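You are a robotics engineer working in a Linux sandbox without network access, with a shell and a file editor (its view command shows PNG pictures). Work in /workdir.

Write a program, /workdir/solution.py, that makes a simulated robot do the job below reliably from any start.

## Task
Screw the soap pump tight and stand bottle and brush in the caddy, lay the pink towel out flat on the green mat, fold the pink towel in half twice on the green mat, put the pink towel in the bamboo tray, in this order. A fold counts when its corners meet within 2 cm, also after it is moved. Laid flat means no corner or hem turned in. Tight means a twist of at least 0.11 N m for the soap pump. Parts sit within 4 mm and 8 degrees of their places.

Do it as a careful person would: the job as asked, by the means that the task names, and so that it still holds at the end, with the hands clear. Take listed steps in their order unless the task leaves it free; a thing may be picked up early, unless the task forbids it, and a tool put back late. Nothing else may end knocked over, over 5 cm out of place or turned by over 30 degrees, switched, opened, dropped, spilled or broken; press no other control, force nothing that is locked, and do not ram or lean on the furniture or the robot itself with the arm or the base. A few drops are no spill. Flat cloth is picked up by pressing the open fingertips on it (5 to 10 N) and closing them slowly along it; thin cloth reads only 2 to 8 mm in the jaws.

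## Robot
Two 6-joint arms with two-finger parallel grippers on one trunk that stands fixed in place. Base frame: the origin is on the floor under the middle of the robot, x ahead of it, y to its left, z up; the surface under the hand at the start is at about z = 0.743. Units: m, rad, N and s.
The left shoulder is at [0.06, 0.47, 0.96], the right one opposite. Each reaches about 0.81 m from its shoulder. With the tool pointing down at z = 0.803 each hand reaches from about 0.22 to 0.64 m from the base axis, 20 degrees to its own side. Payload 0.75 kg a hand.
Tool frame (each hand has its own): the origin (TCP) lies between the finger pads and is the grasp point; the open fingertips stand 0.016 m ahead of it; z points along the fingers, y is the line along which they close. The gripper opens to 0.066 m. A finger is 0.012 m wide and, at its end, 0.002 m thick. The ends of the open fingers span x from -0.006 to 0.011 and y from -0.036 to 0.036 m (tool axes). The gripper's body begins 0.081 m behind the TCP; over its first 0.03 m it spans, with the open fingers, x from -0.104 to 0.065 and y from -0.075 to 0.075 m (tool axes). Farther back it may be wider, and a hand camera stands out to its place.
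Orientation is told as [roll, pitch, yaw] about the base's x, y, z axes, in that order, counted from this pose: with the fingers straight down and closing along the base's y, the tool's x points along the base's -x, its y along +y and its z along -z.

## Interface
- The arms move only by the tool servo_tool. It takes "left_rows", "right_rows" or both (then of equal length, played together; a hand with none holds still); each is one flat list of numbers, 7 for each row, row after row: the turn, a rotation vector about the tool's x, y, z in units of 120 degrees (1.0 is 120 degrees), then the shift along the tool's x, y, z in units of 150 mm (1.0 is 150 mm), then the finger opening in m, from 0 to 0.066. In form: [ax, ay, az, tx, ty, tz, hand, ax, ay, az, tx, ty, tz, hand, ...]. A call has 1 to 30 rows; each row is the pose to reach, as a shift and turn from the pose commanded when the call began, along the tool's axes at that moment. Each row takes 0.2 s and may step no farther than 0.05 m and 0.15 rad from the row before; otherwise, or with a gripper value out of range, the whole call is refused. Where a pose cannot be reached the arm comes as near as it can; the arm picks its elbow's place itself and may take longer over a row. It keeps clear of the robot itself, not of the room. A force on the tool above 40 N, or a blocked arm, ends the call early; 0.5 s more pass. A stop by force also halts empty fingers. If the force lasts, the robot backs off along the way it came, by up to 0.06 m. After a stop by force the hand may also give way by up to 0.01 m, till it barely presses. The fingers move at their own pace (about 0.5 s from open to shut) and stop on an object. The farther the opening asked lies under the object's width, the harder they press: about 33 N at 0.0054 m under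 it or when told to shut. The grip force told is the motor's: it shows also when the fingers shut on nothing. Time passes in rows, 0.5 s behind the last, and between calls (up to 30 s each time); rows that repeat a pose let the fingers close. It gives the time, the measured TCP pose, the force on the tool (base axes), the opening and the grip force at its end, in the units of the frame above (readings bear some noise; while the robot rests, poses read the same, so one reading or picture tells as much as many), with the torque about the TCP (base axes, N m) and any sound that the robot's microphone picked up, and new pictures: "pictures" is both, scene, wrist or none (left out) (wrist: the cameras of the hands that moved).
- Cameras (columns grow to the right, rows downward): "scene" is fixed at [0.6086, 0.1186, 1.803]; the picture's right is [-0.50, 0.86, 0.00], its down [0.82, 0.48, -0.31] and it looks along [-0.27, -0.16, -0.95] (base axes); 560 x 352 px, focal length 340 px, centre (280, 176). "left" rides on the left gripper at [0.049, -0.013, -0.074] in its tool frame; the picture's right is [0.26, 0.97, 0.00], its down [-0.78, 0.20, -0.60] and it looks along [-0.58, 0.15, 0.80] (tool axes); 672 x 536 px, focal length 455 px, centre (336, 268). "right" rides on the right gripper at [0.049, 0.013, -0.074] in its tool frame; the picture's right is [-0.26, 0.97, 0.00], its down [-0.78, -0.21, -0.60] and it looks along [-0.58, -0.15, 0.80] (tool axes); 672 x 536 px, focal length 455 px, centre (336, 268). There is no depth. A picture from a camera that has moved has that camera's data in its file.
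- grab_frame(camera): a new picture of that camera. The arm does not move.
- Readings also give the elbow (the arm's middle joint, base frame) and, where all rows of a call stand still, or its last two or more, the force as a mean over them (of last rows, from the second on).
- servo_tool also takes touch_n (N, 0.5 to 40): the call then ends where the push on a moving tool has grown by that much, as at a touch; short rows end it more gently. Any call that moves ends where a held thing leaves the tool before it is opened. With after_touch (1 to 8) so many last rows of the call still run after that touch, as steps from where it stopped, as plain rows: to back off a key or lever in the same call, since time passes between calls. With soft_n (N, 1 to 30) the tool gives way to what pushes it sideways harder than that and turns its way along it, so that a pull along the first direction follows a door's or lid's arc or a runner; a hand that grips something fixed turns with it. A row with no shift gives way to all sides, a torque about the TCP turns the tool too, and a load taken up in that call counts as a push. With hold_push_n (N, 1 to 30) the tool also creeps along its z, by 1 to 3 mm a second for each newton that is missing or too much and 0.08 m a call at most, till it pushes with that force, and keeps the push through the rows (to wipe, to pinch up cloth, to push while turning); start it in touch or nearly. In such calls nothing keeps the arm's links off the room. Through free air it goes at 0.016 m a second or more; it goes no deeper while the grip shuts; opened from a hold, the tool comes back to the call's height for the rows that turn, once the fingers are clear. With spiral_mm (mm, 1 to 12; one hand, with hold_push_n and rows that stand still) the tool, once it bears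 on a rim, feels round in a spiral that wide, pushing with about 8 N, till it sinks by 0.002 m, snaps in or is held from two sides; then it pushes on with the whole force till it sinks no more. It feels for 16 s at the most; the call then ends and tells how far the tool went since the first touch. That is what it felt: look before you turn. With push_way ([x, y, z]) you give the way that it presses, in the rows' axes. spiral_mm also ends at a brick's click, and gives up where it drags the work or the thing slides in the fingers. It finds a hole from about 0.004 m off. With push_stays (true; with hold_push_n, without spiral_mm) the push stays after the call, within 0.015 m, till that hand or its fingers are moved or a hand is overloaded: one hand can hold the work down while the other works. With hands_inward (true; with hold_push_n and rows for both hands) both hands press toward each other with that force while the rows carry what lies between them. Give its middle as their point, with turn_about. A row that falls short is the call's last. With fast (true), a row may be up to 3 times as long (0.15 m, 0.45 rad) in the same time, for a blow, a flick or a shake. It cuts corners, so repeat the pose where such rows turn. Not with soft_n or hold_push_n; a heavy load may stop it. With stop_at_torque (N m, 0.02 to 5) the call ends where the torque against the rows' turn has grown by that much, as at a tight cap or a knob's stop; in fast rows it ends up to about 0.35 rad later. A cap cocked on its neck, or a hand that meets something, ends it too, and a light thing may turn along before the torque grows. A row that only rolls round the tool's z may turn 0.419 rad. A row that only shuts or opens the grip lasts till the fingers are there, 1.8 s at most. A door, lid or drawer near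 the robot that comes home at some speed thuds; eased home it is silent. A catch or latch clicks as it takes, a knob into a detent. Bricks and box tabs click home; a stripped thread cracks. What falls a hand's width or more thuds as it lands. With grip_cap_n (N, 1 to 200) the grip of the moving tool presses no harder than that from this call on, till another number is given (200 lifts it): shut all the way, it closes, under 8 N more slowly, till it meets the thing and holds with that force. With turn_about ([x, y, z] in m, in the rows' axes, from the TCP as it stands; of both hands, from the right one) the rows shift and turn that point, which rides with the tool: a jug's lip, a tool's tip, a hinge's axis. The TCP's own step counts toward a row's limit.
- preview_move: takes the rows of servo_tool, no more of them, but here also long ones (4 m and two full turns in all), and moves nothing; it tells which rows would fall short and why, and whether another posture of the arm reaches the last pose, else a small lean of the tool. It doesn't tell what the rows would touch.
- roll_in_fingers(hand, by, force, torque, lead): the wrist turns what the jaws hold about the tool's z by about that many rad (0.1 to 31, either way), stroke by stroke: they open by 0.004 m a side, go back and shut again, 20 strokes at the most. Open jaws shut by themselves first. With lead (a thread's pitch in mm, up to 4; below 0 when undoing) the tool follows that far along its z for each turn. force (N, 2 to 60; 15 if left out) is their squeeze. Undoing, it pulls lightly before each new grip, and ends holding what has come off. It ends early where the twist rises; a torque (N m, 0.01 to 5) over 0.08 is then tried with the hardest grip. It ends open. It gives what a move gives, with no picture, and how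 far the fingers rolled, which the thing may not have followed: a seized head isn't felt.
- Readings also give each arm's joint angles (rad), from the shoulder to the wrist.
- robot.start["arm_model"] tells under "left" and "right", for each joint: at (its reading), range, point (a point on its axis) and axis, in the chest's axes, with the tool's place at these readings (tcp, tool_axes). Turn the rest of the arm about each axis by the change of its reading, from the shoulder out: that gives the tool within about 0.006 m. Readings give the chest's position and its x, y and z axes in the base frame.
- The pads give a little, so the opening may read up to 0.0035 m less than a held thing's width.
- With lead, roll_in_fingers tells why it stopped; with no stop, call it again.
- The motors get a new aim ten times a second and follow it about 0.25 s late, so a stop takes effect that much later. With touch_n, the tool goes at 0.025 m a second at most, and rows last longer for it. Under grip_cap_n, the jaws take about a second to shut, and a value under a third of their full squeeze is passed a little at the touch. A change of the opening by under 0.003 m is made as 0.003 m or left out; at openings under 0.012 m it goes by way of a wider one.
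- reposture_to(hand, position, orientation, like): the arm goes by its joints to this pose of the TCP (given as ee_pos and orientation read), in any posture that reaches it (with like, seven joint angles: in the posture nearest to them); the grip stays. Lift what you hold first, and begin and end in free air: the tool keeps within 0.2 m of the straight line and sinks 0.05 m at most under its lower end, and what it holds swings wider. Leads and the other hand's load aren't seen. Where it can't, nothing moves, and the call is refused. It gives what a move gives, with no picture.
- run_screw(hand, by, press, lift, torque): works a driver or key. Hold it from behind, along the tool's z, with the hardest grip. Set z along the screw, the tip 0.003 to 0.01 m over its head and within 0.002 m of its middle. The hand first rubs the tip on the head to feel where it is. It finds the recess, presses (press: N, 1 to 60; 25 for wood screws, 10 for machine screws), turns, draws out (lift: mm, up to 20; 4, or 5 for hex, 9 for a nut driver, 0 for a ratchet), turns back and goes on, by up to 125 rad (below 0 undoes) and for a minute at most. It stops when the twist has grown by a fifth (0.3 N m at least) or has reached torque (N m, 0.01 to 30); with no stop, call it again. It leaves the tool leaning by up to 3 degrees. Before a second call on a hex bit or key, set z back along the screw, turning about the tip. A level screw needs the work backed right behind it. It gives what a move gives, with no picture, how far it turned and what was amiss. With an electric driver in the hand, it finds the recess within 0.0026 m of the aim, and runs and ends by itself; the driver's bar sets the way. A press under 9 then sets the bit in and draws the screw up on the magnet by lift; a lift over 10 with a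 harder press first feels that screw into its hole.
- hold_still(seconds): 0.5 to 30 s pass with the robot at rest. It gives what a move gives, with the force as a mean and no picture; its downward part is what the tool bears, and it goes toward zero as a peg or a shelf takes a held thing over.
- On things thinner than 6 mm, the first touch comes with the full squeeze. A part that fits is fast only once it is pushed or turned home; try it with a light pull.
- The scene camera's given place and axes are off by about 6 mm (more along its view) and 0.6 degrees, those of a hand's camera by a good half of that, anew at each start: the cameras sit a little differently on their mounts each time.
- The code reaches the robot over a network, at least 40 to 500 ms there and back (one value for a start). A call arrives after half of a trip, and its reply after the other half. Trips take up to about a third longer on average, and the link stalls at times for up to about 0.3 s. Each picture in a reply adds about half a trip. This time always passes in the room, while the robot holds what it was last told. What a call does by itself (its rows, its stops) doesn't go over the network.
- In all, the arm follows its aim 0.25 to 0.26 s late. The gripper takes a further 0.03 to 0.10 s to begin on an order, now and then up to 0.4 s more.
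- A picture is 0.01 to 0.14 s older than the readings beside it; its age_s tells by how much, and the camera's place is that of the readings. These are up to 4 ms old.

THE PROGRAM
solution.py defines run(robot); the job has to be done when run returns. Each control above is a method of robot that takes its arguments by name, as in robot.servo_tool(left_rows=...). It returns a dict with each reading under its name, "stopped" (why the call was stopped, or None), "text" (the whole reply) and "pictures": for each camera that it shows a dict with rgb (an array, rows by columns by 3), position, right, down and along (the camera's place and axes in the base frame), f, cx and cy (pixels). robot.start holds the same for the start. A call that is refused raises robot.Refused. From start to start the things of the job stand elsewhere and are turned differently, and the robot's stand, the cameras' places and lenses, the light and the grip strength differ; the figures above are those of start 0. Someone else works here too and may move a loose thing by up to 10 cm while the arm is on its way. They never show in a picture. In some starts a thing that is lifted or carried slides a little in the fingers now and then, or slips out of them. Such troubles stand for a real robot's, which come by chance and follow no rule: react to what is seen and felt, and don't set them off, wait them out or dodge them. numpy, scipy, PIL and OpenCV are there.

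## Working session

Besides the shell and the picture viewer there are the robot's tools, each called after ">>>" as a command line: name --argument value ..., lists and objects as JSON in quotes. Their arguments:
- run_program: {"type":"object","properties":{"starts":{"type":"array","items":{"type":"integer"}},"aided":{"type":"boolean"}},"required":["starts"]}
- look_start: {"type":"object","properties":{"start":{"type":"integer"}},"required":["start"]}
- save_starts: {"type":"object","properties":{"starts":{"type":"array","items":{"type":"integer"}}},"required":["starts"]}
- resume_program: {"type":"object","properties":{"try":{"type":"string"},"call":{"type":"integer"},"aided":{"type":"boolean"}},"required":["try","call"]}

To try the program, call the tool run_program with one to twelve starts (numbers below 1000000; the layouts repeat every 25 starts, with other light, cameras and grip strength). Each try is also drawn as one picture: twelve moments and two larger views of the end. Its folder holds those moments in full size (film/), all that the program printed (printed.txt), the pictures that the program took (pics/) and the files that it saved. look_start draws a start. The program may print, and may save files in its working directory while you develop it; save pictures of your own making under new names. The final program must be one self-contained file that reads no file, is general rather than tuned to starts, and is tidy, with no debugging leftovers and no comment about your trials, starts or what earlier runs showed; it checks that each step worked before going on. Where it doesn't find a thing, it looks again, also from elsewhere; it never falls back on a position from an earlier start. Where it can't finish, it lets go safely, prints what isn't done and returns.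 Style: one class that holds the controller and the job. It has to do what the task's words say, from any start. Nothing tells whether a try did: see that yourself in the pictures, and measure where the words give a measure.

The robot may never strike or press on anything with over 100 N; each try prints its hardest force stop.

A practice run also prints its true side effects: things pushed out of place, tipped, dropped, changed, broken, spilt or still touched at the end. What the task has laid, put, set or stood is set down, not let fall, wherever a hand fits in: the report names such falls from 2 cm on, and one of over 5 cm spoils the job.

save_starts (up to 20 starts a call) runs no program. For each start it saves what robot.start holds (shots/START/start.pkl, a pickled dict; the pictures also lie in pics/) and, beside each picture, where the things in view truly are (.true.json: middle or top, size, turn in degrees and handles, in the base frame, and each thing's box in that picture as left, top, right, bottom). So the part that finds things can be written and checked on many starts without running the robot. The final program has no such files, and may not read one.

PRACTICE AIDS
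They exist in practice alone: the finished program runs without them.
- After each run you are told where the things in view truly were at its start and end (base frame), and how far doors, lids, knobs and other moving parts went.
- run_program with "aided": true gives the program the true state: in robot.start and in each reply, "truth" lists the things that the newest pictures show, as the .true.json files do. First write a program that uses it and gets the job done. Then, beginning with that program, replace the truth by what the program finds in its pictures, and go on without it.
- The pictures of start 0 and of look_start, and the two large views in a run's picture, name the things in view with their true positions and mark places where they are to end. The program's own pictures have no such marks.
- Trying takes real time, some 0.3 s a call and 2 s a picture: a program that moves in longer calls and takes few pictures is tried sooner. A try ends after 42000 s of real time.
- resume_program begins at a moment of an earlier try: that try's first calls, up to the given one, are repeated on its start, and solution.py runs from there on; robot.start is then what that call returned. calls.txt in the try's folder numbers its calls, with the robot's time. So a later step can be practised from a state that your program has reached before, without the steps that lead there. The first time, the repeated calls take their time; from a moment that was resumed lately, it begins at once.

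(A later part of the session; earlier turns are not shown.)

```bash
cd /workdir; ls dev dev/src dev/exp; wc -l dev/src/*
```

```text
dev:
__pycache__
base.py
build.sh
cal
cal_poses.pkl
calib.py
cs
design.py
devbase.py
ed.py
exp
fing.py
gen_cal.py
kin.py
lib.py
m1.png
m2.png
mock.py
mont.py
old_towel.py
old_towel5.py
old_towel6.py
pk.py
src
t1.py
t2.py
t3.py
t4.py
t5.py

dev/exp:
cal.py
pin.py
pm1.py
pm2.py
pm3.py
tw1.py
tw10.py
tw11.py
tw2.py
tw3.py
tw4.py
tw5.py
tw6.py
tw7.py
tw8.py
tw9.py

dev/src:
a_head.py
b_things.py
c_cloth.py
j_motion.py
m_things.py
p_towel.py
   302 dev/src/a_head.py
   239 dev/src/b_things.py
   174 dev/src/c_cloth.py
   335 dev/src/j_motion.py
   456 dev/src/m_things.py
   439 dev/src/p_towel.py
  1945 total
```

```bash
cd /workdir/dev; cat src/a_head.py src/p_towel.py; cat exp/tw11.py
```

```text
"""Screws the pump on the soap bottle, fills the caddy, then spreads, folds and stows the towel."""
from types import SimpleNamespace

import cv2
import numpy as np
from scipy.ndimage import binary_fill_holes, gaussian_filter, gaussian_filter1d, map_coordinates
from scipy.optimize import least_squares
from scipy.spatial.transform import Rotation

HANDS = ("left", "right")
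SIDE = {"left": 1.0, "right": -1.0}
UP = np.array([0.0, 0.0, 1.0])
DOWNWARD = np.diag([-1.0, 1.0, -1.0])
OPEN = 0.066
TIP = 0.0165                # fingertips ahead of the TCP
PAD_X = 0.0025              # middle of the pads along the tool's x
TABLE_Z, MAT_Z = 0.740, 0.743
MAT_HALF = np.array([0.185, 0.26])
TOWEL = np.array([0.297, 0.435])
LAYER = 0.006               # thickness of the towel
INSET = 0.018               # of a grip from the corner of the towel
FINGERTIP = np.array([0.0035, 0.0, TIP])
PRESS = 0.005               # aiming this far under a surface presses it with about 7 N
SAFE_Z = 0.94               # above everything on the table
PLATFORM_X, PLATFORM_Z = 0.175, 0.84
BASE_RADIUS = 0.1           # kept free round each shoulder
CELL = 0.002                # of the map of the table
GRID = np.stack(np.meshgrid(np.arange(0.17, 0.87, CELL), np.arange(-0.64, 0.46, CELL), 0.0, indexing="ij"), -1)[:, :, 0]

# Straight edges of a finger as the hand's camera sees them (tool axes, y counted from the pad).
FINGER_EDGES = np.array([[[-1.25, 0.0, 16.5], [-21.7, 5.67, -40.0]],
                         [[-1.25, 0.0, 16.5], [2.8, 0.0, 16.7]],
                         [[8.42, 2.24, 16.9], [16.0, 17.8, -20.0]]]) / 1000
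# Joint angles from which a hand's camera sees several edges of the mat.
SURVEY_POSTURES = np.array([[1.0, -0.3, 2.3, 0.0, 0.5, 2.0], [0.3, 0.6, 0.8, 0.9, 1.6, 1.5],
                            [1.1, -0.3, 2.3, -0.8, 1.0, 0.0], [0.0, 0.5, 1.4, 0.6, 1.9, -1.1],
                            [0.1, -0.7, 2.5, 0.5, 0.7, -2.6]])
PARK_POSTURE = np.array([-0.5, -0.45, 1.95, 0.0, 1.55, 0.0])
# Spots on the mat that suit the arms' reach: for the bottle, and for the pump lying and standing.
BOTTLE_SPOT, LYING_SPOT, STANDING_SPOT = np.array([[0.31, 0.03, MAT_Z], [0.33, 0.195, MAT_Z], [0.45, 0.11, MAT_Z]])


class Failure(Exception):
    """A step of the job could not be done."""


# ---------------------------------------------------------------- geometry

def turn(vector):
    return cv2.Rodrigues(np.asarray(vector, float))[0]


def turn_of(matrix):
    return Rotation.from_matrix(matrix).as_rotvec()


def turn_between(first, second):
    axis = np.cross(first, second)
    return unit(axis) * np.arctan2(norm(axis), first @ second)


def resampled(rows, count):
    """So many rows in even steps along these, without the first."""
    times = np.linspace(0, len(rows) - 1, count + 1)[1:]
    return np.array([np.interp(times, np.arange(len(rows)), column) for column in rows.T]).T


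def about_z(angle):
    c, s = np.cos(angle), np.sin(angle)
    return np.array([[c, -s, 0], [s, c, 0], [0, 0, 1]])


def about_y(angle):
    c, s = np.cos(angle), np.sin(angle)
    return np.array([[c, 0, s], [0, 1, 0], [-s, 0, c]])


def norm(vector):
    return np.linalg.norm(vector, axis=-1)


def unit(vector):
    return vector / (norm(vector)[..., None] + 1e-12)


def wrap(angle, period=2 * np.pi):
    return (angle + period / 2) % period - period / 2


def heading(vector):
    return np.arctan2(vector[1], vector[0])


def level(angle):
    return np.array([np.cos(angle), np.sin(angle), 0.0])


def at_height(point, z):
    return np.array([point[0], point[1], z])


def tool_axes(yaw, lean=0.0, toward=None):
    """Fingers down and turned by yaw, then swung by lean toward a heading (default: the yaw)."""
    toward = yaw if toward is None else toward
    return turn(lean * level(toward - np.pi / 2)) @ about_z(yaw) @ DOWNWARD


def arm_links(model, chest):
    """Link lengths and joint senses of an arm, from the robot's own description."""
    points, axes, angles = np.array(model["point"]), np.array(model["axis"]), np.array(model["at"])
    upper, fore, hand = points[3] - points[1], points[5] - points[3], model["tcp"] - points[5]
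    sense = np.sign([axes[0, 2], 1, 1, axes[4] @ fore, 1, axes[6] @ hand])
    bend = np.arctan2(upper @ level(angles[0] * sense[0]), upper[2]) - angles[1]
    return SimpleNamespace(shoulder=points[1] + chest, upper=norm(upper), bend=bend, fore=norm(fore),
                           hand=norm(hand), sense=sense, limits=np.delete(model["range"], 2, 0))


def arm_points(links, joints):
    """Elbow, wrist, TCP and tool axes at these joint angles."""
    a = joints * links.sense
    waist = about_z(a[0])
    elbow = links.shoulder + links.upper * (waist @ about_y(a[1] + links.bend))[:, 2]
    forearm = waist @ about_y(a[1] + a[2])
    wrist = elbow + links.fore * forearm[:, 2]
    axes = forearm @ about_z(a[3]) @ about_y(a[4]) @ about_z(a[5])
    return elbow, wrist, wrist + links.hand * axes[:, 2], axes


def forward(links, joints):
    return arm_points(links, joints)[2:]


def inverse(links, position, axes, near, margin=0.0):
    """The joint angles nearest to `near` that give this pose; None where there are none."""
    reach = position - links.hand * axes[:, 2] - links.shoulder
    radius, span = np.hypot(reach[0], reach[1]), norm(reach)
    cosine = (links.upper ** 2 + span ** 2 - links.fore ** 2) / (2 * links.upper * span)
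    if abs(cosine) > 1:
        return None
    upper = np.arctan2(radius, reach[2]) - np.arccos(cosine)
    fore = np.arctan2(radius - links.upper * np.sin(upper), reach[2] - links.upper * np.cos(upper))
    rest = (about_z(heading(reach)) @ about_y(fore)).T @ axes
    options = []
    for flip in (1, -1):
        roll = np.arctan2(flip * rest[1, 2], flip * rest[0, 2])
        pitch = flip * np.arccos(np.clip(rest[2, 2], -1, 1))
        spin = heading(((about_z(roll) @ about_y(pitch)).T @ rest)[:, 0])
        joints = links.sense * [heading(reach), upper - links.bend, fore - upper + links.bend, roll, pitch, spin]
        if np.all(joints > links.limits[:, 0] + margin) and np.all(joints < links.limits[:, 1] - margin):
            options.append(joints)
    return min(options, key=lambda joints: norm(joints - near), default=None)


def sag_and_friction(links, joints):
    """How far each soft joint hangs from its command, and half the width of its friction band."""
    elbow, wrist, tcp, _ = arm_points(links, joints)
    out = level(joints[0] * links.sense[0])
    r_elbow, r_wrist, r_tcp = ((point - links.shoulder) @ out for point in (elbow, wrist, tcp))
    on_shoulder = 7.6 * r_elbow + 7.6 * r_wrist + 3.9 * r_tcp
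    on_elbow = 7.6 * (r_wrist - r_elbow) + 3.9 * (r_tcp - r_elbow)
    sag = np.array([0, 3.4 * on_shoulder, 1.5 * on_elbow, 0, 0, 0])
    band = np.array([3, 3 + 2.2 * abs(on_shoulder), 5 + 2 * abs(on_elbow), 4, 6, 4])
    return sag / 1000, band / 1000


# ---------------------------------------------------------------- pictures

def project(view, points):
    local = (points - view.position) @ view.axes
    return local[..., :2] / np.maximum(local[..., 2:], 1e-3) * view.f + view.centre


def rays(view, pixels):
    flat = (np.asarray(pixels, float) - view.centre) / view.f
    return np.concatenate([flat, np.ones(flat.shape[:-1] + (1,))], -1) @ view.axes.T


def on_plane(view, pixels, z):
    ray = rays(view, pixels)
    return view.position + ray * ((z - view.position[2]) / np.minimum(ray[..., 2:], -1e-3))


def shifted(view, change):
    """The view with its camera moved and turned by a small change (base axes)."""
    return SimpleNamespace(**{**vars(view), "position": view.position + change[:3],
                              "axes": turn(change[3:6]) @ view.axes})


def sample(image, pixels):
    where = [pixels[..., 1], pixels[..., 0]]
    if image.ndim == 2:
        return map_coordinates(image, where, order=1, mode="nearest")
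    return np.stack([map_coordinates(plane, where, order=1, mode="nearest") for plane in np.moveaxis(image, 2, 0)], -1)


def within(image, pixels, border=2):
    return np.all((pixels >= border) & (pixels <= np.array(image.shape[1::-1]) - 1 - border), axis=-1)


def colours(rgb, white=1.0, blur=0.8):
    """Brightness, redness and blueness (both as logarithms against green) of a picture."""
    image = (cv2.GaussianBlur(rgb.astype(np.float32), (0, 0), blur) + 2) / np.float32(white)
    return image[..., 1], np.log(image[..., 0] / image[..., 1]), np.log(image[..., 2] / image[..., 1])


def opened(mask, size):
    return cv2.morphologyEx(mask.astype(np.uint8), cv2.MORPH_OPEN, np.ones((size, size), np.uint8))


def blobs(mask, least):
    """The connected parts of a mask with at least so many pixels, the largest first."""
    count, labels, stats, _ = cv2.connectedComponentsWithStats(mask.astype(np.uint8))
    order = sorted(range(1, count), key=lambda k: -stats[k, cv2.CC_STAT_AREA])
    return [labels == k for k in order if stats[k, cv2.CC_STAT_AREA] >= least]


def outline(mask):
    contours = cv2.findContours(mask.astype(np.uint8), cv2.RETR_EXTERNAL, cv2.CHAIN_APPROX_NONE)[0]
    return max(contours, key=len)[:, 0].astype(float)


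def peak_places(profiles):
    """For each row, where its highest value lies, to a fraction of a sample."""
    best = np.clip(np.argmax(profiles, 1), 1, profiles.shape[1] - 2)
    before, top, after = (profiles[np.arange(len(best)), best + k] for k in (-1, 0, 1))
    return best + np.clip(0.5 * (before - after) / np.minimum(before - 2 * top + after, -1e-9), -1, 1)


def green_mask(rgb):
    bright, red, blue = colours(rgb, blur=1.0)
    return opened((red + blue < -0.28) & (red < -0.08) & (red > -0.55) & (blue < -0.04) & (bright > 28), 5)


def mat_border(rgb, reach):
    """Pixels on the border between the green mat and the table, and the table's colour there."""
    image = cv2.GaussianBlur(rgb.astype(np.float32), (0, 0), 1.0) + 2
    steps = np.linspace(-reach, reach, 21)
    pixels, table = [np.zeros((0, 2))], [np.zeros((0, 3))]
    for part in blobs(green_mask(rgb), 1500):
        border = gaussian_filter1d(outline(part), 3, axis=0, mode="wrap")
        normal = unit(np.roll(border, -3, 0) - np.roll(border, 3, 0))[::5, ::-1] * [-1, 1]
        lines = border[::5, None] + normal[:, None] * steps[:, None]
        seen = sample(image, lines)
        inner, outer = seen[:, :3, 0].mean(1), seen[:, -4:].mean(1)
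        good = within(rgb, lines).all(1) & (outer[:, 0] > 1.6 * inner) & (outer.max(1) < 1.3 * outer.min(1))
        place = (peak_places(np.gradient(seen[..., 0], axis=1)) - 10) * reach / 10
        pixels.append((border[::5] + normal * place[:, None])[good])
        table.append(outer[good])
    return np.vstack(pixels), np.vstack(table)


def mat_corners(mat):
    flat = np.array([[-1, -1], [1, -1], [1, 1], [-1, 1]]) * MAT_HALF @ about_z(mat[2])[:2, :2].T + mat[:2]
    return np.c_[flat, np.full(4, MAT_Z)]


def border_misfit(view, pixels, mat):
    """Distance in pixels from each border pixel to the nearest edge of the mat."""
    corners = mat_corners(mat) - view.position
    planes = np.cross(corners, np.roll(corners, -1, 0))
    misfit = rays(view, pixels) @ (planes / norm((planes @ view.axes)[:, :2])[:, None]).T * view.f
    return misfit[np.arange(len(misfit)), np.argmin(np.abs(misfit), 1)]


def finger_edges(opening):
    edges = FINGER_EDGES + [0, opening / 2, 0]
    return np.vstack([edges, edges * [1, -1, 1]])


def fit_mount(camera, image):
    """Corrects a hand camera's place in the tool frame from the open fingers' outline in a picture."""
    edges, change = finger_edges(OPEN), np.zeros(6)
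    which = np.repeat(np.arange(6), [40, 8, 40] * 2)
    along = np.concatenate([np.linspace(0.1, 1, 40), np.linspace(0.3, 1.6, 8), np.linspace(0.1, 1, 40)] * 2)
    points = edges[which, 0] + (edges[which, 1] - edges[which, 0]) * along[:, None]
    inside = np.array([[0.004, sign * (OPEN / 2 + 0.003), -0.005] for sign in np.repeat([1, -1], 3)])

    def lines(view):
        ends = project(view, edges)
        normal = unit(ends[:, 1] - ends[:, 0])[:, ::-1] * [-1, 1]
        return ends[:, 0], normal * np.sign(np.sum((ends[:, 0] - project(view, inside)) * normal, 1))[:, None]

    for reach in (50, 20, 6, 3):
        view = shifted(camera, change)
        steps = np.arange(-reach, reach + 0.1, 0.5)
        start, normal = project(view, points), lines(view)[1][which]
        across = start[:, None] + normal[:, None] * steps[:, None]
        seen = sample(image, across)
        rise = np.gradient(np.log(seen + 10) if reach > 6 else seen, axis=1)
        good = within(image, start, 8) & (seen[:, -1] > 1.3 * seen.min(1))
        found = start + normal * (peak_places(rise) * 0.5 - reach)[:, None]

        def misfit(x):
            origin, outward = lines(shifted(camera, x))
            distance = np.sum((found - origin[which]) * outward[which], 1)
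            return np.r_[distance[good], x / ([0.006] * 3 + [0.008] * 3)]

        change = least_squares(misfit, change, loss="soft_l1" if reach > 6 else "cauchy",
                               f_scale=max(reach / 20, 0.5), x_scale=0.002).x
    return shifted(camera, change)



    # ------------------------------------------------------------ holding cloth

    def fingertip(self, hand):
        position, axes = self.goal(hand)
        return position + axes @ FINGERTIP

    def spin(self, hand):
        """How far the hand is rolled against the plane of its arm."""
        arm = self.arm[hand]
        return -arm.goal[5] * arm.links.sense[5] - arm.goal[3] * arm.links.sense[3] * np.cos(arm.goal[4])

    def unleaned(self, hand):
        """The tool's axes as they are turned now, but with the fingers straight down."""
        axes = self.goal(hand)[1]
        return turn(turn_between(axes[:, 2], -UP)) @ axes

    def reaching(self, hand, tip, axes):
        """These tool axes, swung outward just enough for the fingertips to reach a point."""
        hinge = level(self.outward(hand, tip) - np.pi / 2)
        for lean in np.radians(np.arange(0, 120, 3)):
            leaned = turn(lean * hinge) @ axes
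            if self.within_reach(hand, tip - leaned @ FINGERTIP, leaned):
                return leaned
        raise Failure(f"the {hand} hand cannot reach {np.round(tip, 3)}")

    def pinch_axes(self, hand, tip, closing, freedom=0.0, roll=0.0, margin=0.025):
        """A tool that closes about along a heading; roll lowers the finger that lies toward that heading."""
        out = self.outward(hand, tip)
        options = sorted(((lean, off, flip) for lean in np.radians(np.arange(-20, 53, 4)) for flip in (0, np.pi)
                          for off in np.linspace(-freedom, freedom, 7 if freedom else 1)),
                         key=lambda option: abs(option[0]) + 0.7 * abs(option[1]) + 0.1 * option[2])
        for margin, roll in ((margin, roll), (margin / 2, roll), (0.003, roll), (0.003, roll / 2), (0.0, 0.0)):
            for lean, off, flip in options:
                yaw = out + wrap(closing + off - np.pi / 2 - out, np.pi)
< truncated lines 338-510 >
...holds it."""
        middle = sheet.points.mean(0)
        hand = "left" if middle[1] > 0.05 else "right"
        for attempt in range(4):
            cloth = cloth_map([self.watch(hand, middle, 0.42)], MAT_Z + 0.008)[0]
            if attempt == 0:
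                points = GRID[cloth]
                far = points[np.argmax(norm(points - points.mean(0)))]
                tip, inward = cloth_tip(cloth, unit(far - points.mean(0)), far)
                place = tip + 0.028 * inward, heading(inward) + np.pi / 2, 0.6
            else:
                depth = cv2.distanceTransform(cloth.astype(np.uint8), cv2.DIST_L2, 5) * CELL
                points = GRID[depth > min(0.01 + 0.015 * attempt, 0.8 * depth.max())]
                point = points[np.argmin(norm(points - [0.4, 0.2 * SIDE[hand], 0]))]
                place = point, self.outward(hand, point) + np.pi / 2, 0.4
            self.say("heap", attempt, mm(place[0]))
            try:
                grip = self.top_grip(hand, *place, 1 + (attempt > 0))
            except Failure:
                continue
            if self.pinch({hand: grip}):
                return hand
        raise Failure("the towel could not be picked up")

    def take_lowest_corner(self, holder, taker, bite):
        """Lifts the towel clear by one hand, and the other takes its lowest corner from below. Returns how far down that hung."""
        side = SIDE[holder]
        top = np.array([0.38, 0.1 * side, 1.45])
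        self.carry_cloth({holder: [at_height(top, 1.08), top]}, step=0.045)
        plumb = self.fingertip(holder), UP
        for aside in (0.0, -0.5, 0.4):
            first = lowest_ray(self.watch(taker, top - 0.46 * UP, 0.38, 1.5, 1.65 * side))
            tip = meeting_point([first, plumb], [1, 0.01])
            axes = tool_axes(self.outward(taker, tip) + aside * side, np.pi / 2)
            self.swing(taker, tip - 0.03 * UP - 0.16 * axes[:, 2], axes)
            tip = meeting_point([first, plumb, lowest_ray(self.look(taker))], [1, 0.01, 3])
            self.move(taker, tip - 0.015 * UP - 0.075 * axes[:, 2], step=0.025)
            view = self.look(taker)
            tip = meeting_point([first, plumb, lowest_ray(view)], [1, 0.01, 3])
            aim = hanging_middle(view, tip, axes[:, 2], bite) + 0.004 * axes[:, 2] - PAD_X * axes[:, 0]
            self.say("tip", mm(tip), mm(aim - tip)); self.tw()
            path = self.line(taker, aim - 0.015 * UP, step=0.025)
            self.follow({taker: path + path[-1:] + self.line(taker, aim + bite * UP, step=0.014, start=path[-1])})
            self.look(taker)
            self.set_fingers(taker, 0.0, 4, grip_cap_n=200)
            self.say("length", int(1000 * norm(tip - plumb[0])), "width", mm(self.width(taker))); self.tw()
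            if self.holds_cloth(taker):
                return norm(tip - plumb[0])
            self.move(taker, tip - 0.13 * axes[:, 2], opening=OPEN)
        raise Failure("the towel's corner could not be taken")

    def side_by_side(self, holder):
        """Brings the hands from one over the other to the same height, the fingers down."""
        ends, paths = {}, {}
        self.carry_cloth({holder: [self.fingertip(holder) + [0, 0.04 * SIDE[holder], -0.09]]})
        for hand in HANDS:
            tip = np.array([0.36, 0.15 * SIDE[hand], 1.1])
            axes = self.reaching(hand, tip, self.unleaned(hand))
            ends[hand] = self.solve(hand, tip - axes @ FINGERTIP, axes)
        count = max(len(self.arc(hand, ends[hand])) for hand in HANDS)
        stopped = self.follow({hand: resampled(np.array([self.arm[hand].goal, ends[hand]]), count) for hand in HANDS})
        if stopped or not all(self.holds_cloth(hand) for hand in HANDS):
            raise Failure("the towel slipped from the fingers")

    def take_diagonal(self, sheet):
        """Passes the towel from hand to hand until they hold opposite corners. Returns the span that makes it taut."""
        hand, span = self.grab_heap(sheet), 0.465
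        for enough, bite in ((0.49, 0.024), (0.455, 0.024), (0.45, 0.024), (1.0, 0.06), (1.0, 0.024), (0.45, 0.024), (0.43, 0.024)):
            other = HANDS[hand == "left"]
            length = self.take_lowest_corner(hand, other, bite)
            self.side_by_side(hand)
            if length > enough:
                return span
            self.set_fingers(hand, OPEN)
            hand, span = other, 0.487
        raise Failure("the towel's corners were not found")

    def lay_out(self, side, span, height, drop, axes=None):
        """Lays the towel on the mat by the corners of a long edge, which ends on the near (-1) or far (1) side."""
        ahead = np.clip(0.4 - self.mat[0], -0.02, 0.02) + side * (drop - TOWEL[0] / 2)
        self.lay_down({hand: self.on_mat(ahead, SIDE[hand] * span / 2 - 0.01, height) for hand in HANDS},
                      side * level(self.mat[2]), drop, axes)
        self.release_cloth({hand: np.array([side, 0.5 * SIDE[hand], 0]) for hand in HANDS}, 0.04, 0.02)
        self.laid_by = side

    def shake_out(self, sheet):
        """Finds opposite corners, lays the towel down by them, and changes one for a corner of a long edge."""
        span, middle = self.take_diagonal(sheet), self.mat[1] - 0.03
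        self.lay_down({hand: np.array([0.51, middle + SIDE[hand] * span / 2, MAT_Z + 0.02]) for hand in HANDS}, level(0), 0.25)
        hand, tip = top_flap(self.look("scene"), middle)
        self.release_cloth({hand: level(SIDE[hand] * np.pi / 2)}, 0.05)
        for _ in range(3):
            view = self.watch(hand, at_height(tip, MAT_Z), 0.33)
            tip, inward = cloth_tip(cloth_map([view], MAT_Z + 0.005)[0], level(SIDE[hand] * np.radians(160)), tip)
            self.say("flap", hand, mm(tip), inward)
            if self.pinch({hand: self.edge_grip(hand, tip + 0.006 * inward, -inward, 0.054, freedom=0.6)}):
                return self.lay_out(-1, 0.39, 0.016, 0.278)
        raise Failure("the towel's corner could not be picked up")

    def lift_edge(self, corners, side):
        """Takes a long edge by its two corners. Returns the way along it."""
        along = unit(corners["left"] - corners["right"])
        grips = {hand: self.edge_grip(hand, corners[hand] - SIDE[hand] * INSET * along, side * np.cross(along, UP))
                 for hand in HANDS}
        self.come_over(grips)
        if not self.pinch(grips):
            self.trace({hand: [grip.middles[-1] + 0.008 * UP] for hand, grip in grips.items()})
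            self.release_cloth(dict.fromkeys(HANDS, side * np.cross(along, UP)), 0.04, 0.03)
            raise Failure("the towel's corners could not be picked up")
        self.tw()
        return along

    def lay_again(self, sheet, side):
        """Lifts the towel by the two free corners of a long edge, so that whatever is turned in falls open."""
        along = self.lift_edge({hand: sheet.corners[side, SIDE[hand]] for hand in HANDS}, side)
        span = min(norm(self.fingertip("left") - self.fingertip("right")) + 0.02, TOWEL[1] + 0.008 - 2 * INSET)
        swing = about_z(self.mat[2] + np.pi / 2 - heading(along))
        self.lay_out(side, span, 0.012, 0.255, {hand: swing @ self.unleaned(hand) for hand in HANDS})

    def spread_towel(self):
        """Returns the towel once it lies flat on the mat."""
        side = 1
        for _ in range(6):
            sheet = self.survey()
            if lies_flat(sheet) and np.all(np.abs(sheet.points - self.on_mat(0, 0))[:, :2] < MAT_HALF + 0.004):
                return sheet
            sides = [one for one in (side, -side) if has_open_edge(sheet, one)]
            if sides:
                self.lay_again(sheet, sides[0])
            else:
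                self.shake_out(sheet)
            side = -sides[0] if sides else 1
        raise Failure("the towel does not come to lie flat")

    def drop_towel(self):
        """After a step has failed: lowers what the hands still hold onto the mat, and lets go."""
        holding = [hand for hand in HANDS if self.arm[hand].opening == 0]
        for hand in HANDS:
            if hand not in holding:
                self.set_fingers(hand, OPEN)
                self.rise(hand)
                self.park(hand)
        if holding:
            self.rise(*holding)
            apart = (len(holding) - 1) * 0.13
            self.trace({hand: [self.on_mat(0, SIDE[hand] * (apart or 0.08), height) for height in (0.3, 0.05)] for hand in holding})
            self.release_cloth({hand: SIDE[hand] * level(np.pi / 2) for hand in holding}, OPEN)

    # ------------------------------------------------------------ folding the towel

    def measure_fold(self, bases, ways, layers):
        """Looks down on the corners of a fold, whose lower layers were seen before it was made.

        Returns for each the corner of all layers together, and how far the top layer lies inside the lower one."""
        found = {}
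        for hand, view in self.inspect(bases).items():
            base = at_height(bases[hand], MAT_Z + 0.75 * layers * LAYER)
            top, outer = stack_corner(view, base - 0.005 * ways[hand].sum(0), ways[hand])
            seen, known = ways[hand] @ (outer - top), ways[hand] @ (base - top)
            found[hand] = outer, np.where(seen > layers * LAYER / 2, seen, np.minimum(known, seen))
            self.say("gap", hand, view.n, [mm(v).tolist() for v in (top, outer, base, seen, known, found[hand][1])])
        self.mark("check")
        return found

    def fold_long(self, sheet):
        """Carries the far corners over onto the near ones. Returns the near edge's corners."""
        first = self.lift_edge({hand: sheet.corners[1, SIDE[hand]] for hand in HANDS}, 1)
        along, middle = unit(sheet.corners[-1, 1] - sheet.corners[-1, -1]), (sheet.corners[-1, 1] + sheet.corners[-1, -1]) / 2
        across, paths = np.cross(along, UP), {}
        for hand in HANDS:
            start = self.fingertip(hand)
            end = middle + (SIDE[hand] * (0.215 - INSET) + 0.004) * along + (0.053 if self.laid_by > 0 else 0.043) * across
            paths[hand] = [at_height(start + share * (end - start), MAT_Z + height)
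                           for share, height in ((0.3, 0.085), (0.55, 0.095), (0.8, 0.06), (0.95, 0.028), (1, 0.018))]
        swing = about_z(heading(along) - heading(first))
        self.carry_cloth(paths, {hand: [swing @ self.unleaned(hand)] * 5 for hand in HANDS}, 0.02)
        self.mark("rough")
        self.release_cloth(dict.fromkeys(HANDS, -across), 0.05)
        found = self.measure_fold({hand: middle + SIDE[hand] * TOWEL[1] / 2 * along + 0.005 * across for hand in HANDS},
                                  {hand: np.array([-across, SIDE[hand] * along]) for hand in HANDS}, 2)
        return {hand: corner for hand, (corner, _) in found.items()}

    def fold_across(self, corners):
        """Carries the right end of the doubled towel over onto its left end."""
        along = unit(corners["left"] - corners["right"])
        across = np.cross(along, UP)
        grips = {"right": self.edge_grip("right", corners["right"] + 0.055 * across + 0.002 * along, -along, 0.058, 0.17, 0.0115)}
        self.park("left")
        self.come_over(grips)
        if not self.pinch(grips):
            raise Failure("the towel could not be picked up")
        axes = self.unleaned("right")
        apex = np.array([self.fingertip("right")[0], -0.235, MAT_Z + 0.22])
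        self.carry_cloth({"right": [at_height(self.fingertip("right"), MAT_Z + 0.14), apex, apex + 0.06 * along - 0.02 * UP]},
                         {"right": [axes] * 3}, 0.025)
        base = sheet_of(cloth_map([self.look("scene")], MAT_Z + LAYER)[0] & (GRID[..., 1] > -0.06))
        ways, axes = base.axes.T[[1, 0]] * [[1], [-1]], about_z(heading(base.axes[:, 1]) - heading(along)) @ axes
        corner = base.corners[-1, 1] + 0.003 * ways.sum(0)
        self.say("base", mm(corner), mm(base.size)); self.mark("apex")
        end = at_height(corner - np.array([0.046, 0.055]) @ ways, MAT_Z + 0.028)
        self.carry_cloth({"right": [end - 0.03 * ways[0] + 0.025 * UP, end]}, {"right": [axes] * 2}, 0.02)
        self.follow({"right": [self.arm["right"].goal]})
        self.mark("rough")
        self.release_cloth({"right": ways[0]}, self.width("right") + 0.03, 0.027)
        self.park("right")
        return self.measure_fold({"left": corner}, {"left": ways}, 4)["left"][0]

    def stow(self, sheet):
        """Takes the folded towel by its creased edge and draws it over the rim into the tray, leaving its corners untouched."""
        if not (self.notice(self.look("scene"), TRAY)
                or self.notice(self.watch("right", self.on_mat(0, -0.39), 0.45, 0.1, 0.0), TRAY)):
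            raise Failure("the tray was not found")
        floor, frame = self.things[TRAY.name]
        first, last = sheet.axes[:, 0], -frame[:, 1] * np.sign(frame[1, 1])
        span, roll, height, firm, lift, stroke = self.how
        edge = sheet.middle + (sheet.size[0] / 2 - 0.002) * first
        grip = self.edge_grip("right", edge, first, span, roll, height, firm=firm)
        grip.lift = 0.015 * UP
        self.say("edge", mm(edge), mm(grip.middles[-1]), "tray", mm(floor)); self.mark("before")
        self.come_over({"right": grip})
        if not self.pinch({"right": grip}):
            raise Failure("the towel could not be picked up")
        start = at_height(grip.middles[-1], MAT_Z + lift)
        end = at_height(floor + ((start - sheet.middle) @ first + 0.003) * last, start[2])
        tips, ways = towing_path(start, first, end, last)
        frames = [about_z(heading(way) - heading(first)) @ grip.axes for way in ways]
        tips[-2:, 2] = floor[2] + 0.006 + (grip.middles[-1, 2] - MAT_Z) + np.array([0.02, 0.004])
        for part in np.array_split(np.arange(len(tips)), 4):
            self.carry_cloth({"right": tips[part]}, {"right": [frames[k] for k in part]}, 0.02)
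            self.mark("tow"); self.look("right")
        self.mark("over")
        self.release_cloth({"right": last}, min(OPEN, self.width("right") + 0.035), stroke)
def true_corners(j): return np.array(j.truths['pink towel']['own_corners'])
def report(j,name):
    C=true_corners(j)[j.order]; D=norm(C[:,None,:2]-C[:,:2]); j.say(name,mm(D.max()),np.int32(mm(C-C[0])).tolist()); return D.max()
HOW=(.066,.25,.018,.6,.05,0.)
def run(robot):
    j=Dev(robot); j.cap=1500; j.adopt('025_start124/fold1_0'); j.cap=1500
    try:
        j.order=j.order[::-1]; j.say('order',j.order); j.look('scene'); C=true_corners(j)[j.order]
        found=j.measure_fold({'left':C[0],'right':C[3]},{h:np.array([[-1.,0,0],[0,SIDE[h],0]]) for h in HANDS},2)
        j.fold_across({h:c for h,(c,_) in found.items()}); sheet=j.survey(4); report(j,'FOLD2'); j.state('fold2')
        j.how=HOW; j.say('stack',j.how); j.stow(sheet); j.survey(4); report(j,'TRAY'); j.mark('moved')
        j.watch('right',j.things['tray'][0],.34,0.,0.)
    except Failure as e: j.say('FAIL',e)
    except TimeUp: j.say('TIMEUP')
```

>>> resume_program --try "025_start124" --call 91 --aided true

```text
start 124: the program ran to its end; ended at 216 s after 63 calls; force stops 0; side effects: none; picture: runs/026_start124/film.png
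truly, at the start (base frame, m): stone caddy middle [0.308, 0.333, 0.757], turned -87.0 degrees; soap bottle middle [0.494, 0.311, 0.794], turned 67.0 degrees; nail brush middle [0.317, 0.457, 0.773], turned -175.0 degrees; soap pump middle [0.513, 0.395, 0.753], turned -130.0 degrees; pink towel middle [0.578, -0.33, 0.767], its own corners [[0.568, -0.404, 0.743], [0.65, -0.347, 0.743], [0.613, -0.194, 0.743], [0.468, -0.317, 0.75]], 21% lying open; green mat top [0.38, -0.005, 0.743], turned -90.0 degrees; towel tray top [0.37, -0.395, 0.746], turned -90.0 degrees; bamboo tray middle [0.37, -0.395, 0.751], turned -90.0 degrees
truly, at the end (base frame, m): stone caddy middle [0.308, 0.333, 0.757], turned -87.0 degrees; soap bottle middle [0.494, 0.311, 0.794], turned 67.0 degrees; nail brush middle [0.317, 0.457, 0.773], turned -175.0 degrees; soap pump middle [0.513, 0.395, 0.753], turned -130.0 degrees; pink towel middle [0.386, -0.382, 0.761], its own corners [[0.492, -0.3, 0.752], [0.474, -0.311, 0.762], [0.501, -0.336, 0.758], [0.477, -0.326, 0.767]], 26% lying open; green mat top [0.38, -0.005, 0.743], turned -90.0 degrees; towel tray top [0.37, -0.395, 0.746], turned -90.0 degrees; bamboo tray middle [0.37, -0.395, 0.751], turned -90.0 degrees; teal t-shirt middle [0.437, 0.72, 0.742], its own corners (two of the hem, then the upper outer ends) [[0.205, 0.553, 0.742], [0.205, 0.886, 0.742], [0.551, 0.972, 0.743], [0.551, 0.467, 0.743]], the middle of its top edge [0.639, 0.72, 0.742], 100% lying open
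[182.2 r 250] FOLD2 31.9 [[0, 0, 0], [-2, -21, 12], [15, 6, 17], [1, -10, 23]]
[213.3 r 529] TRAY 37.1 [[0, 0, 0], [-18, -11, 10], [9, -36, 6], [-15, -26, 15]]
```

```bash
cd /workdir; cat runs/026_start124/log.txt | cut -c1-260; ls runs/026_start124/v
```

```text
[140.3] order [0, 1, 2, 3]
[141.4] gap left 1 [[241.2, 165.6, 752.0], [240.2, 188.1, 752.0], [239.0, 189.0, 752.0], [1.0, 22.5], [2.2, 23.4], [1.0, 22.5]]
[141.4] gap right 2 [[247.8, -231.4, 752.0], [238.2, -236.8, 752.0], [244.0, -234.0, 752.0], [9.6, 5.4], [3.8, 2.6], [9.6, 2.6]]
[141.4] @check [[[239.0, 189.0, 746.0], [240.0, 168.0, 761.0], [253.0, -232.0, 757.0], [244.0, -234.0, 746.0]], {'left': [220.2, 189.8, 941.9], 'right': [229.7, -233.1, 953.5]}, {'left': 65.9, 'right': 65.9}]
[150.0] press [-1.5] rise [-3.3] [[-0.1, 0.9, 1.7]]
[150.8] press [-0.1] rise [-4.8] [[-0.1, 0.9, 3.2]]
[153.8] drift [[2.1, 0.7, -3.0]]
[153.8] @shut [[[239.0, 189.0, 746.0], [240.0, 168.0, 761.0], [261.0, -205.0, 778.0], [260.0, -218.0, 766.0]], {'left': [268.9, 584.7, 1061.2], 'right': [295.5, -186.3, 751.5]}, {'left': 65.9, 'right': 8.2}]
[155.4] width [8.2]
[155.4] @lifted [[[239.0, 189.0, 746.0], [240.0, 168.0, 761.0], [258.0, -173.0, 806.0], [255.0, -185.0, 791.0]], {'left': [268.8, 584.7, 1061.1], 'right': [294.2, -155.9, 780.4]}, {'left': 65.9, 'right': 8.2}]
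[158.7] base [232.3  63.  743. ] [157.6 125.2]
[158.7] @apex [[[232.0, 63.0, 746.0], [232.0, 42.0, 761.0], [260.0, -184.0, 972.0], [256.0, -197.0, 954.0]], {'left': [268.6, 584.7, 1061.1], 'right': [295.2, -172.3, 944.7]}, {'left': 65.9, 'right': 8.2}]
[163.2] @rough [[[232.0, 63.0, 746.0], [231.0, 42.0, 760.0], [247.0, 6.0, 798.0], [243.0, -10.0, 782.0]], {'left': [268.4, 584.7, 1061.1], 'right': [287.2, 16.6, 770.8]}, {'left': 65.9, 'right': 8.2}]
[177.4] gap left 10 [[234.8, 52.1, 761.0], [231.3, 68.0, 761.0], [232.3, 63.0, 761.0], [15.9, 3.5], [10.9, 2.5], [15.9, 2.5]]
[177.4] @check [[[232.0, 63.0, 746.0], [230.0, 42.0, 758.0], [247.0, 69.0, 763.0], [233.0, 53.0, 769.0]], {'left': [211.8, 63.2, 948.3], 'right': [266.7, -584.2, 1058.1]}, {'left': 65.9, 'right': 38.2}]
[182.2] sheet [306.6 -48.2 743. ] [168.8 231. ] area 0.283 [1.64 1.81 1.87 1.84] [np.False_, np.False_] False
[182.2] TOWEL [[232, 63, 746], [230, 42, 758], [247, 69, 763], [233, 53, 769]] 0.26 0.787 tips [[268, 584, 1061], [267, -584, 1061]] [65.9, 38.2]
[182.2] FOLD2 31.9 [[0, 0, 0], [-2, -21, 12], [15, 6, 17], [1, -10, 23]]
[182.2] state fold2 time 182.2
[182.2] stack (0.066, 0.25, 0.018, 0.6, 0.05, 0.0)
[182.2]   see tray [372.5, -405.0, 740.0] tilt 0 err [2.5, -10.0, -0.0] q 0.00 
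[182.2] edge [389.  -50.4 743. ] [334.  -48.9 761. ] tray [ 372.5 -405.   740. ]
[182.2] @before [[[232.0, 63.0, 746.0], [230.0, 42.0, 758.0], [247.0, 69.0, 763.0], [233.0, 53.0, 769.0]], {'left': [268.4, 584.1, 1061.9], 'right': [267.6, -584.2, 1061.3]}, {'left': 65.9, 'right': 38.2}]
[190.8] press [0.4] rise [-3.] [[-1.5, 1.2, 3.3]]
[193.9] drift [[3.3, 4.5, 6.0]]
[193.9] @shut [[[232.0, 63.0, 746.0], [231.0, 43.0, 759.0], [248.0, 70.0, 761.0], [236.0, 50.0, 767.0]], {'left': [266.5, 584.5, 1061.2], 'right': [337.3, -44.4, 767.0]}, {'left': 65.9, 'right': 8.6}]
[195.3] width [8.6]
[195.3] @lifted [[[232.0, 63.0, 746.0], [231.0, 43.0, 759.0], [248.0, 70.0, 759.0], [236.0, 51.0, 766.0]], {'left': [266.4, 584.5, 1061.2], 'right': [334.3, -46.9, 777.3]}, {'left': 65.9, 'right': 8.6}]
[197.8] @tow [[[333.0, 61.0, 746.0], [333.0, 39.0, 760.0], [357.0, 60.0, 757.0], [343.0, 39.0, 765.0]], {'left': [266.4, 584.5, 1061.4], 'right': [436.9, -71.1, 789.6]}, {'left': 65.9, 'right': 8.6}]
[200.8] @tow [[[456.0, 7.0, 746.0], [441.0, -9.0, 760.0], [474.0, -10.0, 755.0], [449.0, -17.0, 765.0]], {'left': [266.4, 584.5, 1061.5], 'right': [446.3, -159.0, 800.0]}, {'left': 65.9, 'right': 8.6}]
[204.0] @tow [[[497.0, -109.0, 746.0], [476.0, -114.0, 759.0], [502.0, -134.0, 756.0], [477.0, -125.0, 765.0]], {'left': [266.1, 584.9, 1061.3], 'right': [389.6, -241.1, 791.2]}, {'left': 65.9, 'right': 8.6}]
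[207.2] @tow [[[492.0, -300.0, 758.0], [473.0, -309.0, 763.0], [501.0, -333.0, 760.0], [477.0, -322.0, 768.0]], {'left': [266.1, 584.9, 1061.5], 'right': [371.7, -435.3, 768.5]}, {'left': 65.9, 'right': 8.6}]
[207.2] @over [[[492.0, -300.0, 758.0], [473.0, -309.0, 763.0], [501.0, -333.0, 760.0], [477.0, -322.0, 768.0]], {'left': [266.1, 584.9, 1061.5], 'right': [371.7, -435.3, 768.5]}, {'left': 65.9, 'right': 8.6}]
[213.3] sheet [ 392.7 -398.1  743. ] [223.8 184.9] area 0.290 [2.35 1.71 1.95 1.89] [np.False_, np.False_] False
[213.3] TOWEL [[492, -300, 752], [474, -311, 762], [501, -336, 758], [477, -326, 767]] 0.26 0.793 tips [[268, 584, 1061], [270, -585, 1060]] [65.9, 43.7]
[213.3] TRAY 37.1 [[0, 0, 0], [-18, -11, 10], [9, -36, 6], [-15, -26, 15]]
[213.3] @moved [[[492.0, -300.0, 752.0], [474.0, -311.0, 762.0], [501.0, -336.0, 758.0], [477.0, -326.0, 767.0]], {'left': [268.0, 584.0, 1061.6], 'right': [270.6, -585.3, 1060.2]}, {'left': 65.9, 'right': 43.7}]
000_scene.png
001_left.png
002_right.png
003_scene.png
004_scene.png
005_right.png
006_scene.png
007_scene.png
008_scene.png
009_scene.png
010_left.png
011_scene.png
012_scene.png
013_scene.png
014_scene.png
015_scene.png
016_scene.png
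017_right.png
018_scene.png
019_scene.png
020_right.png
021_scene.png
022_right.png
023_scene.png
024_right.png
025_scene.png
026_right.png
027_scene.png
028_scene.png
029_scene.png
030_scene.png
031_right.png
```

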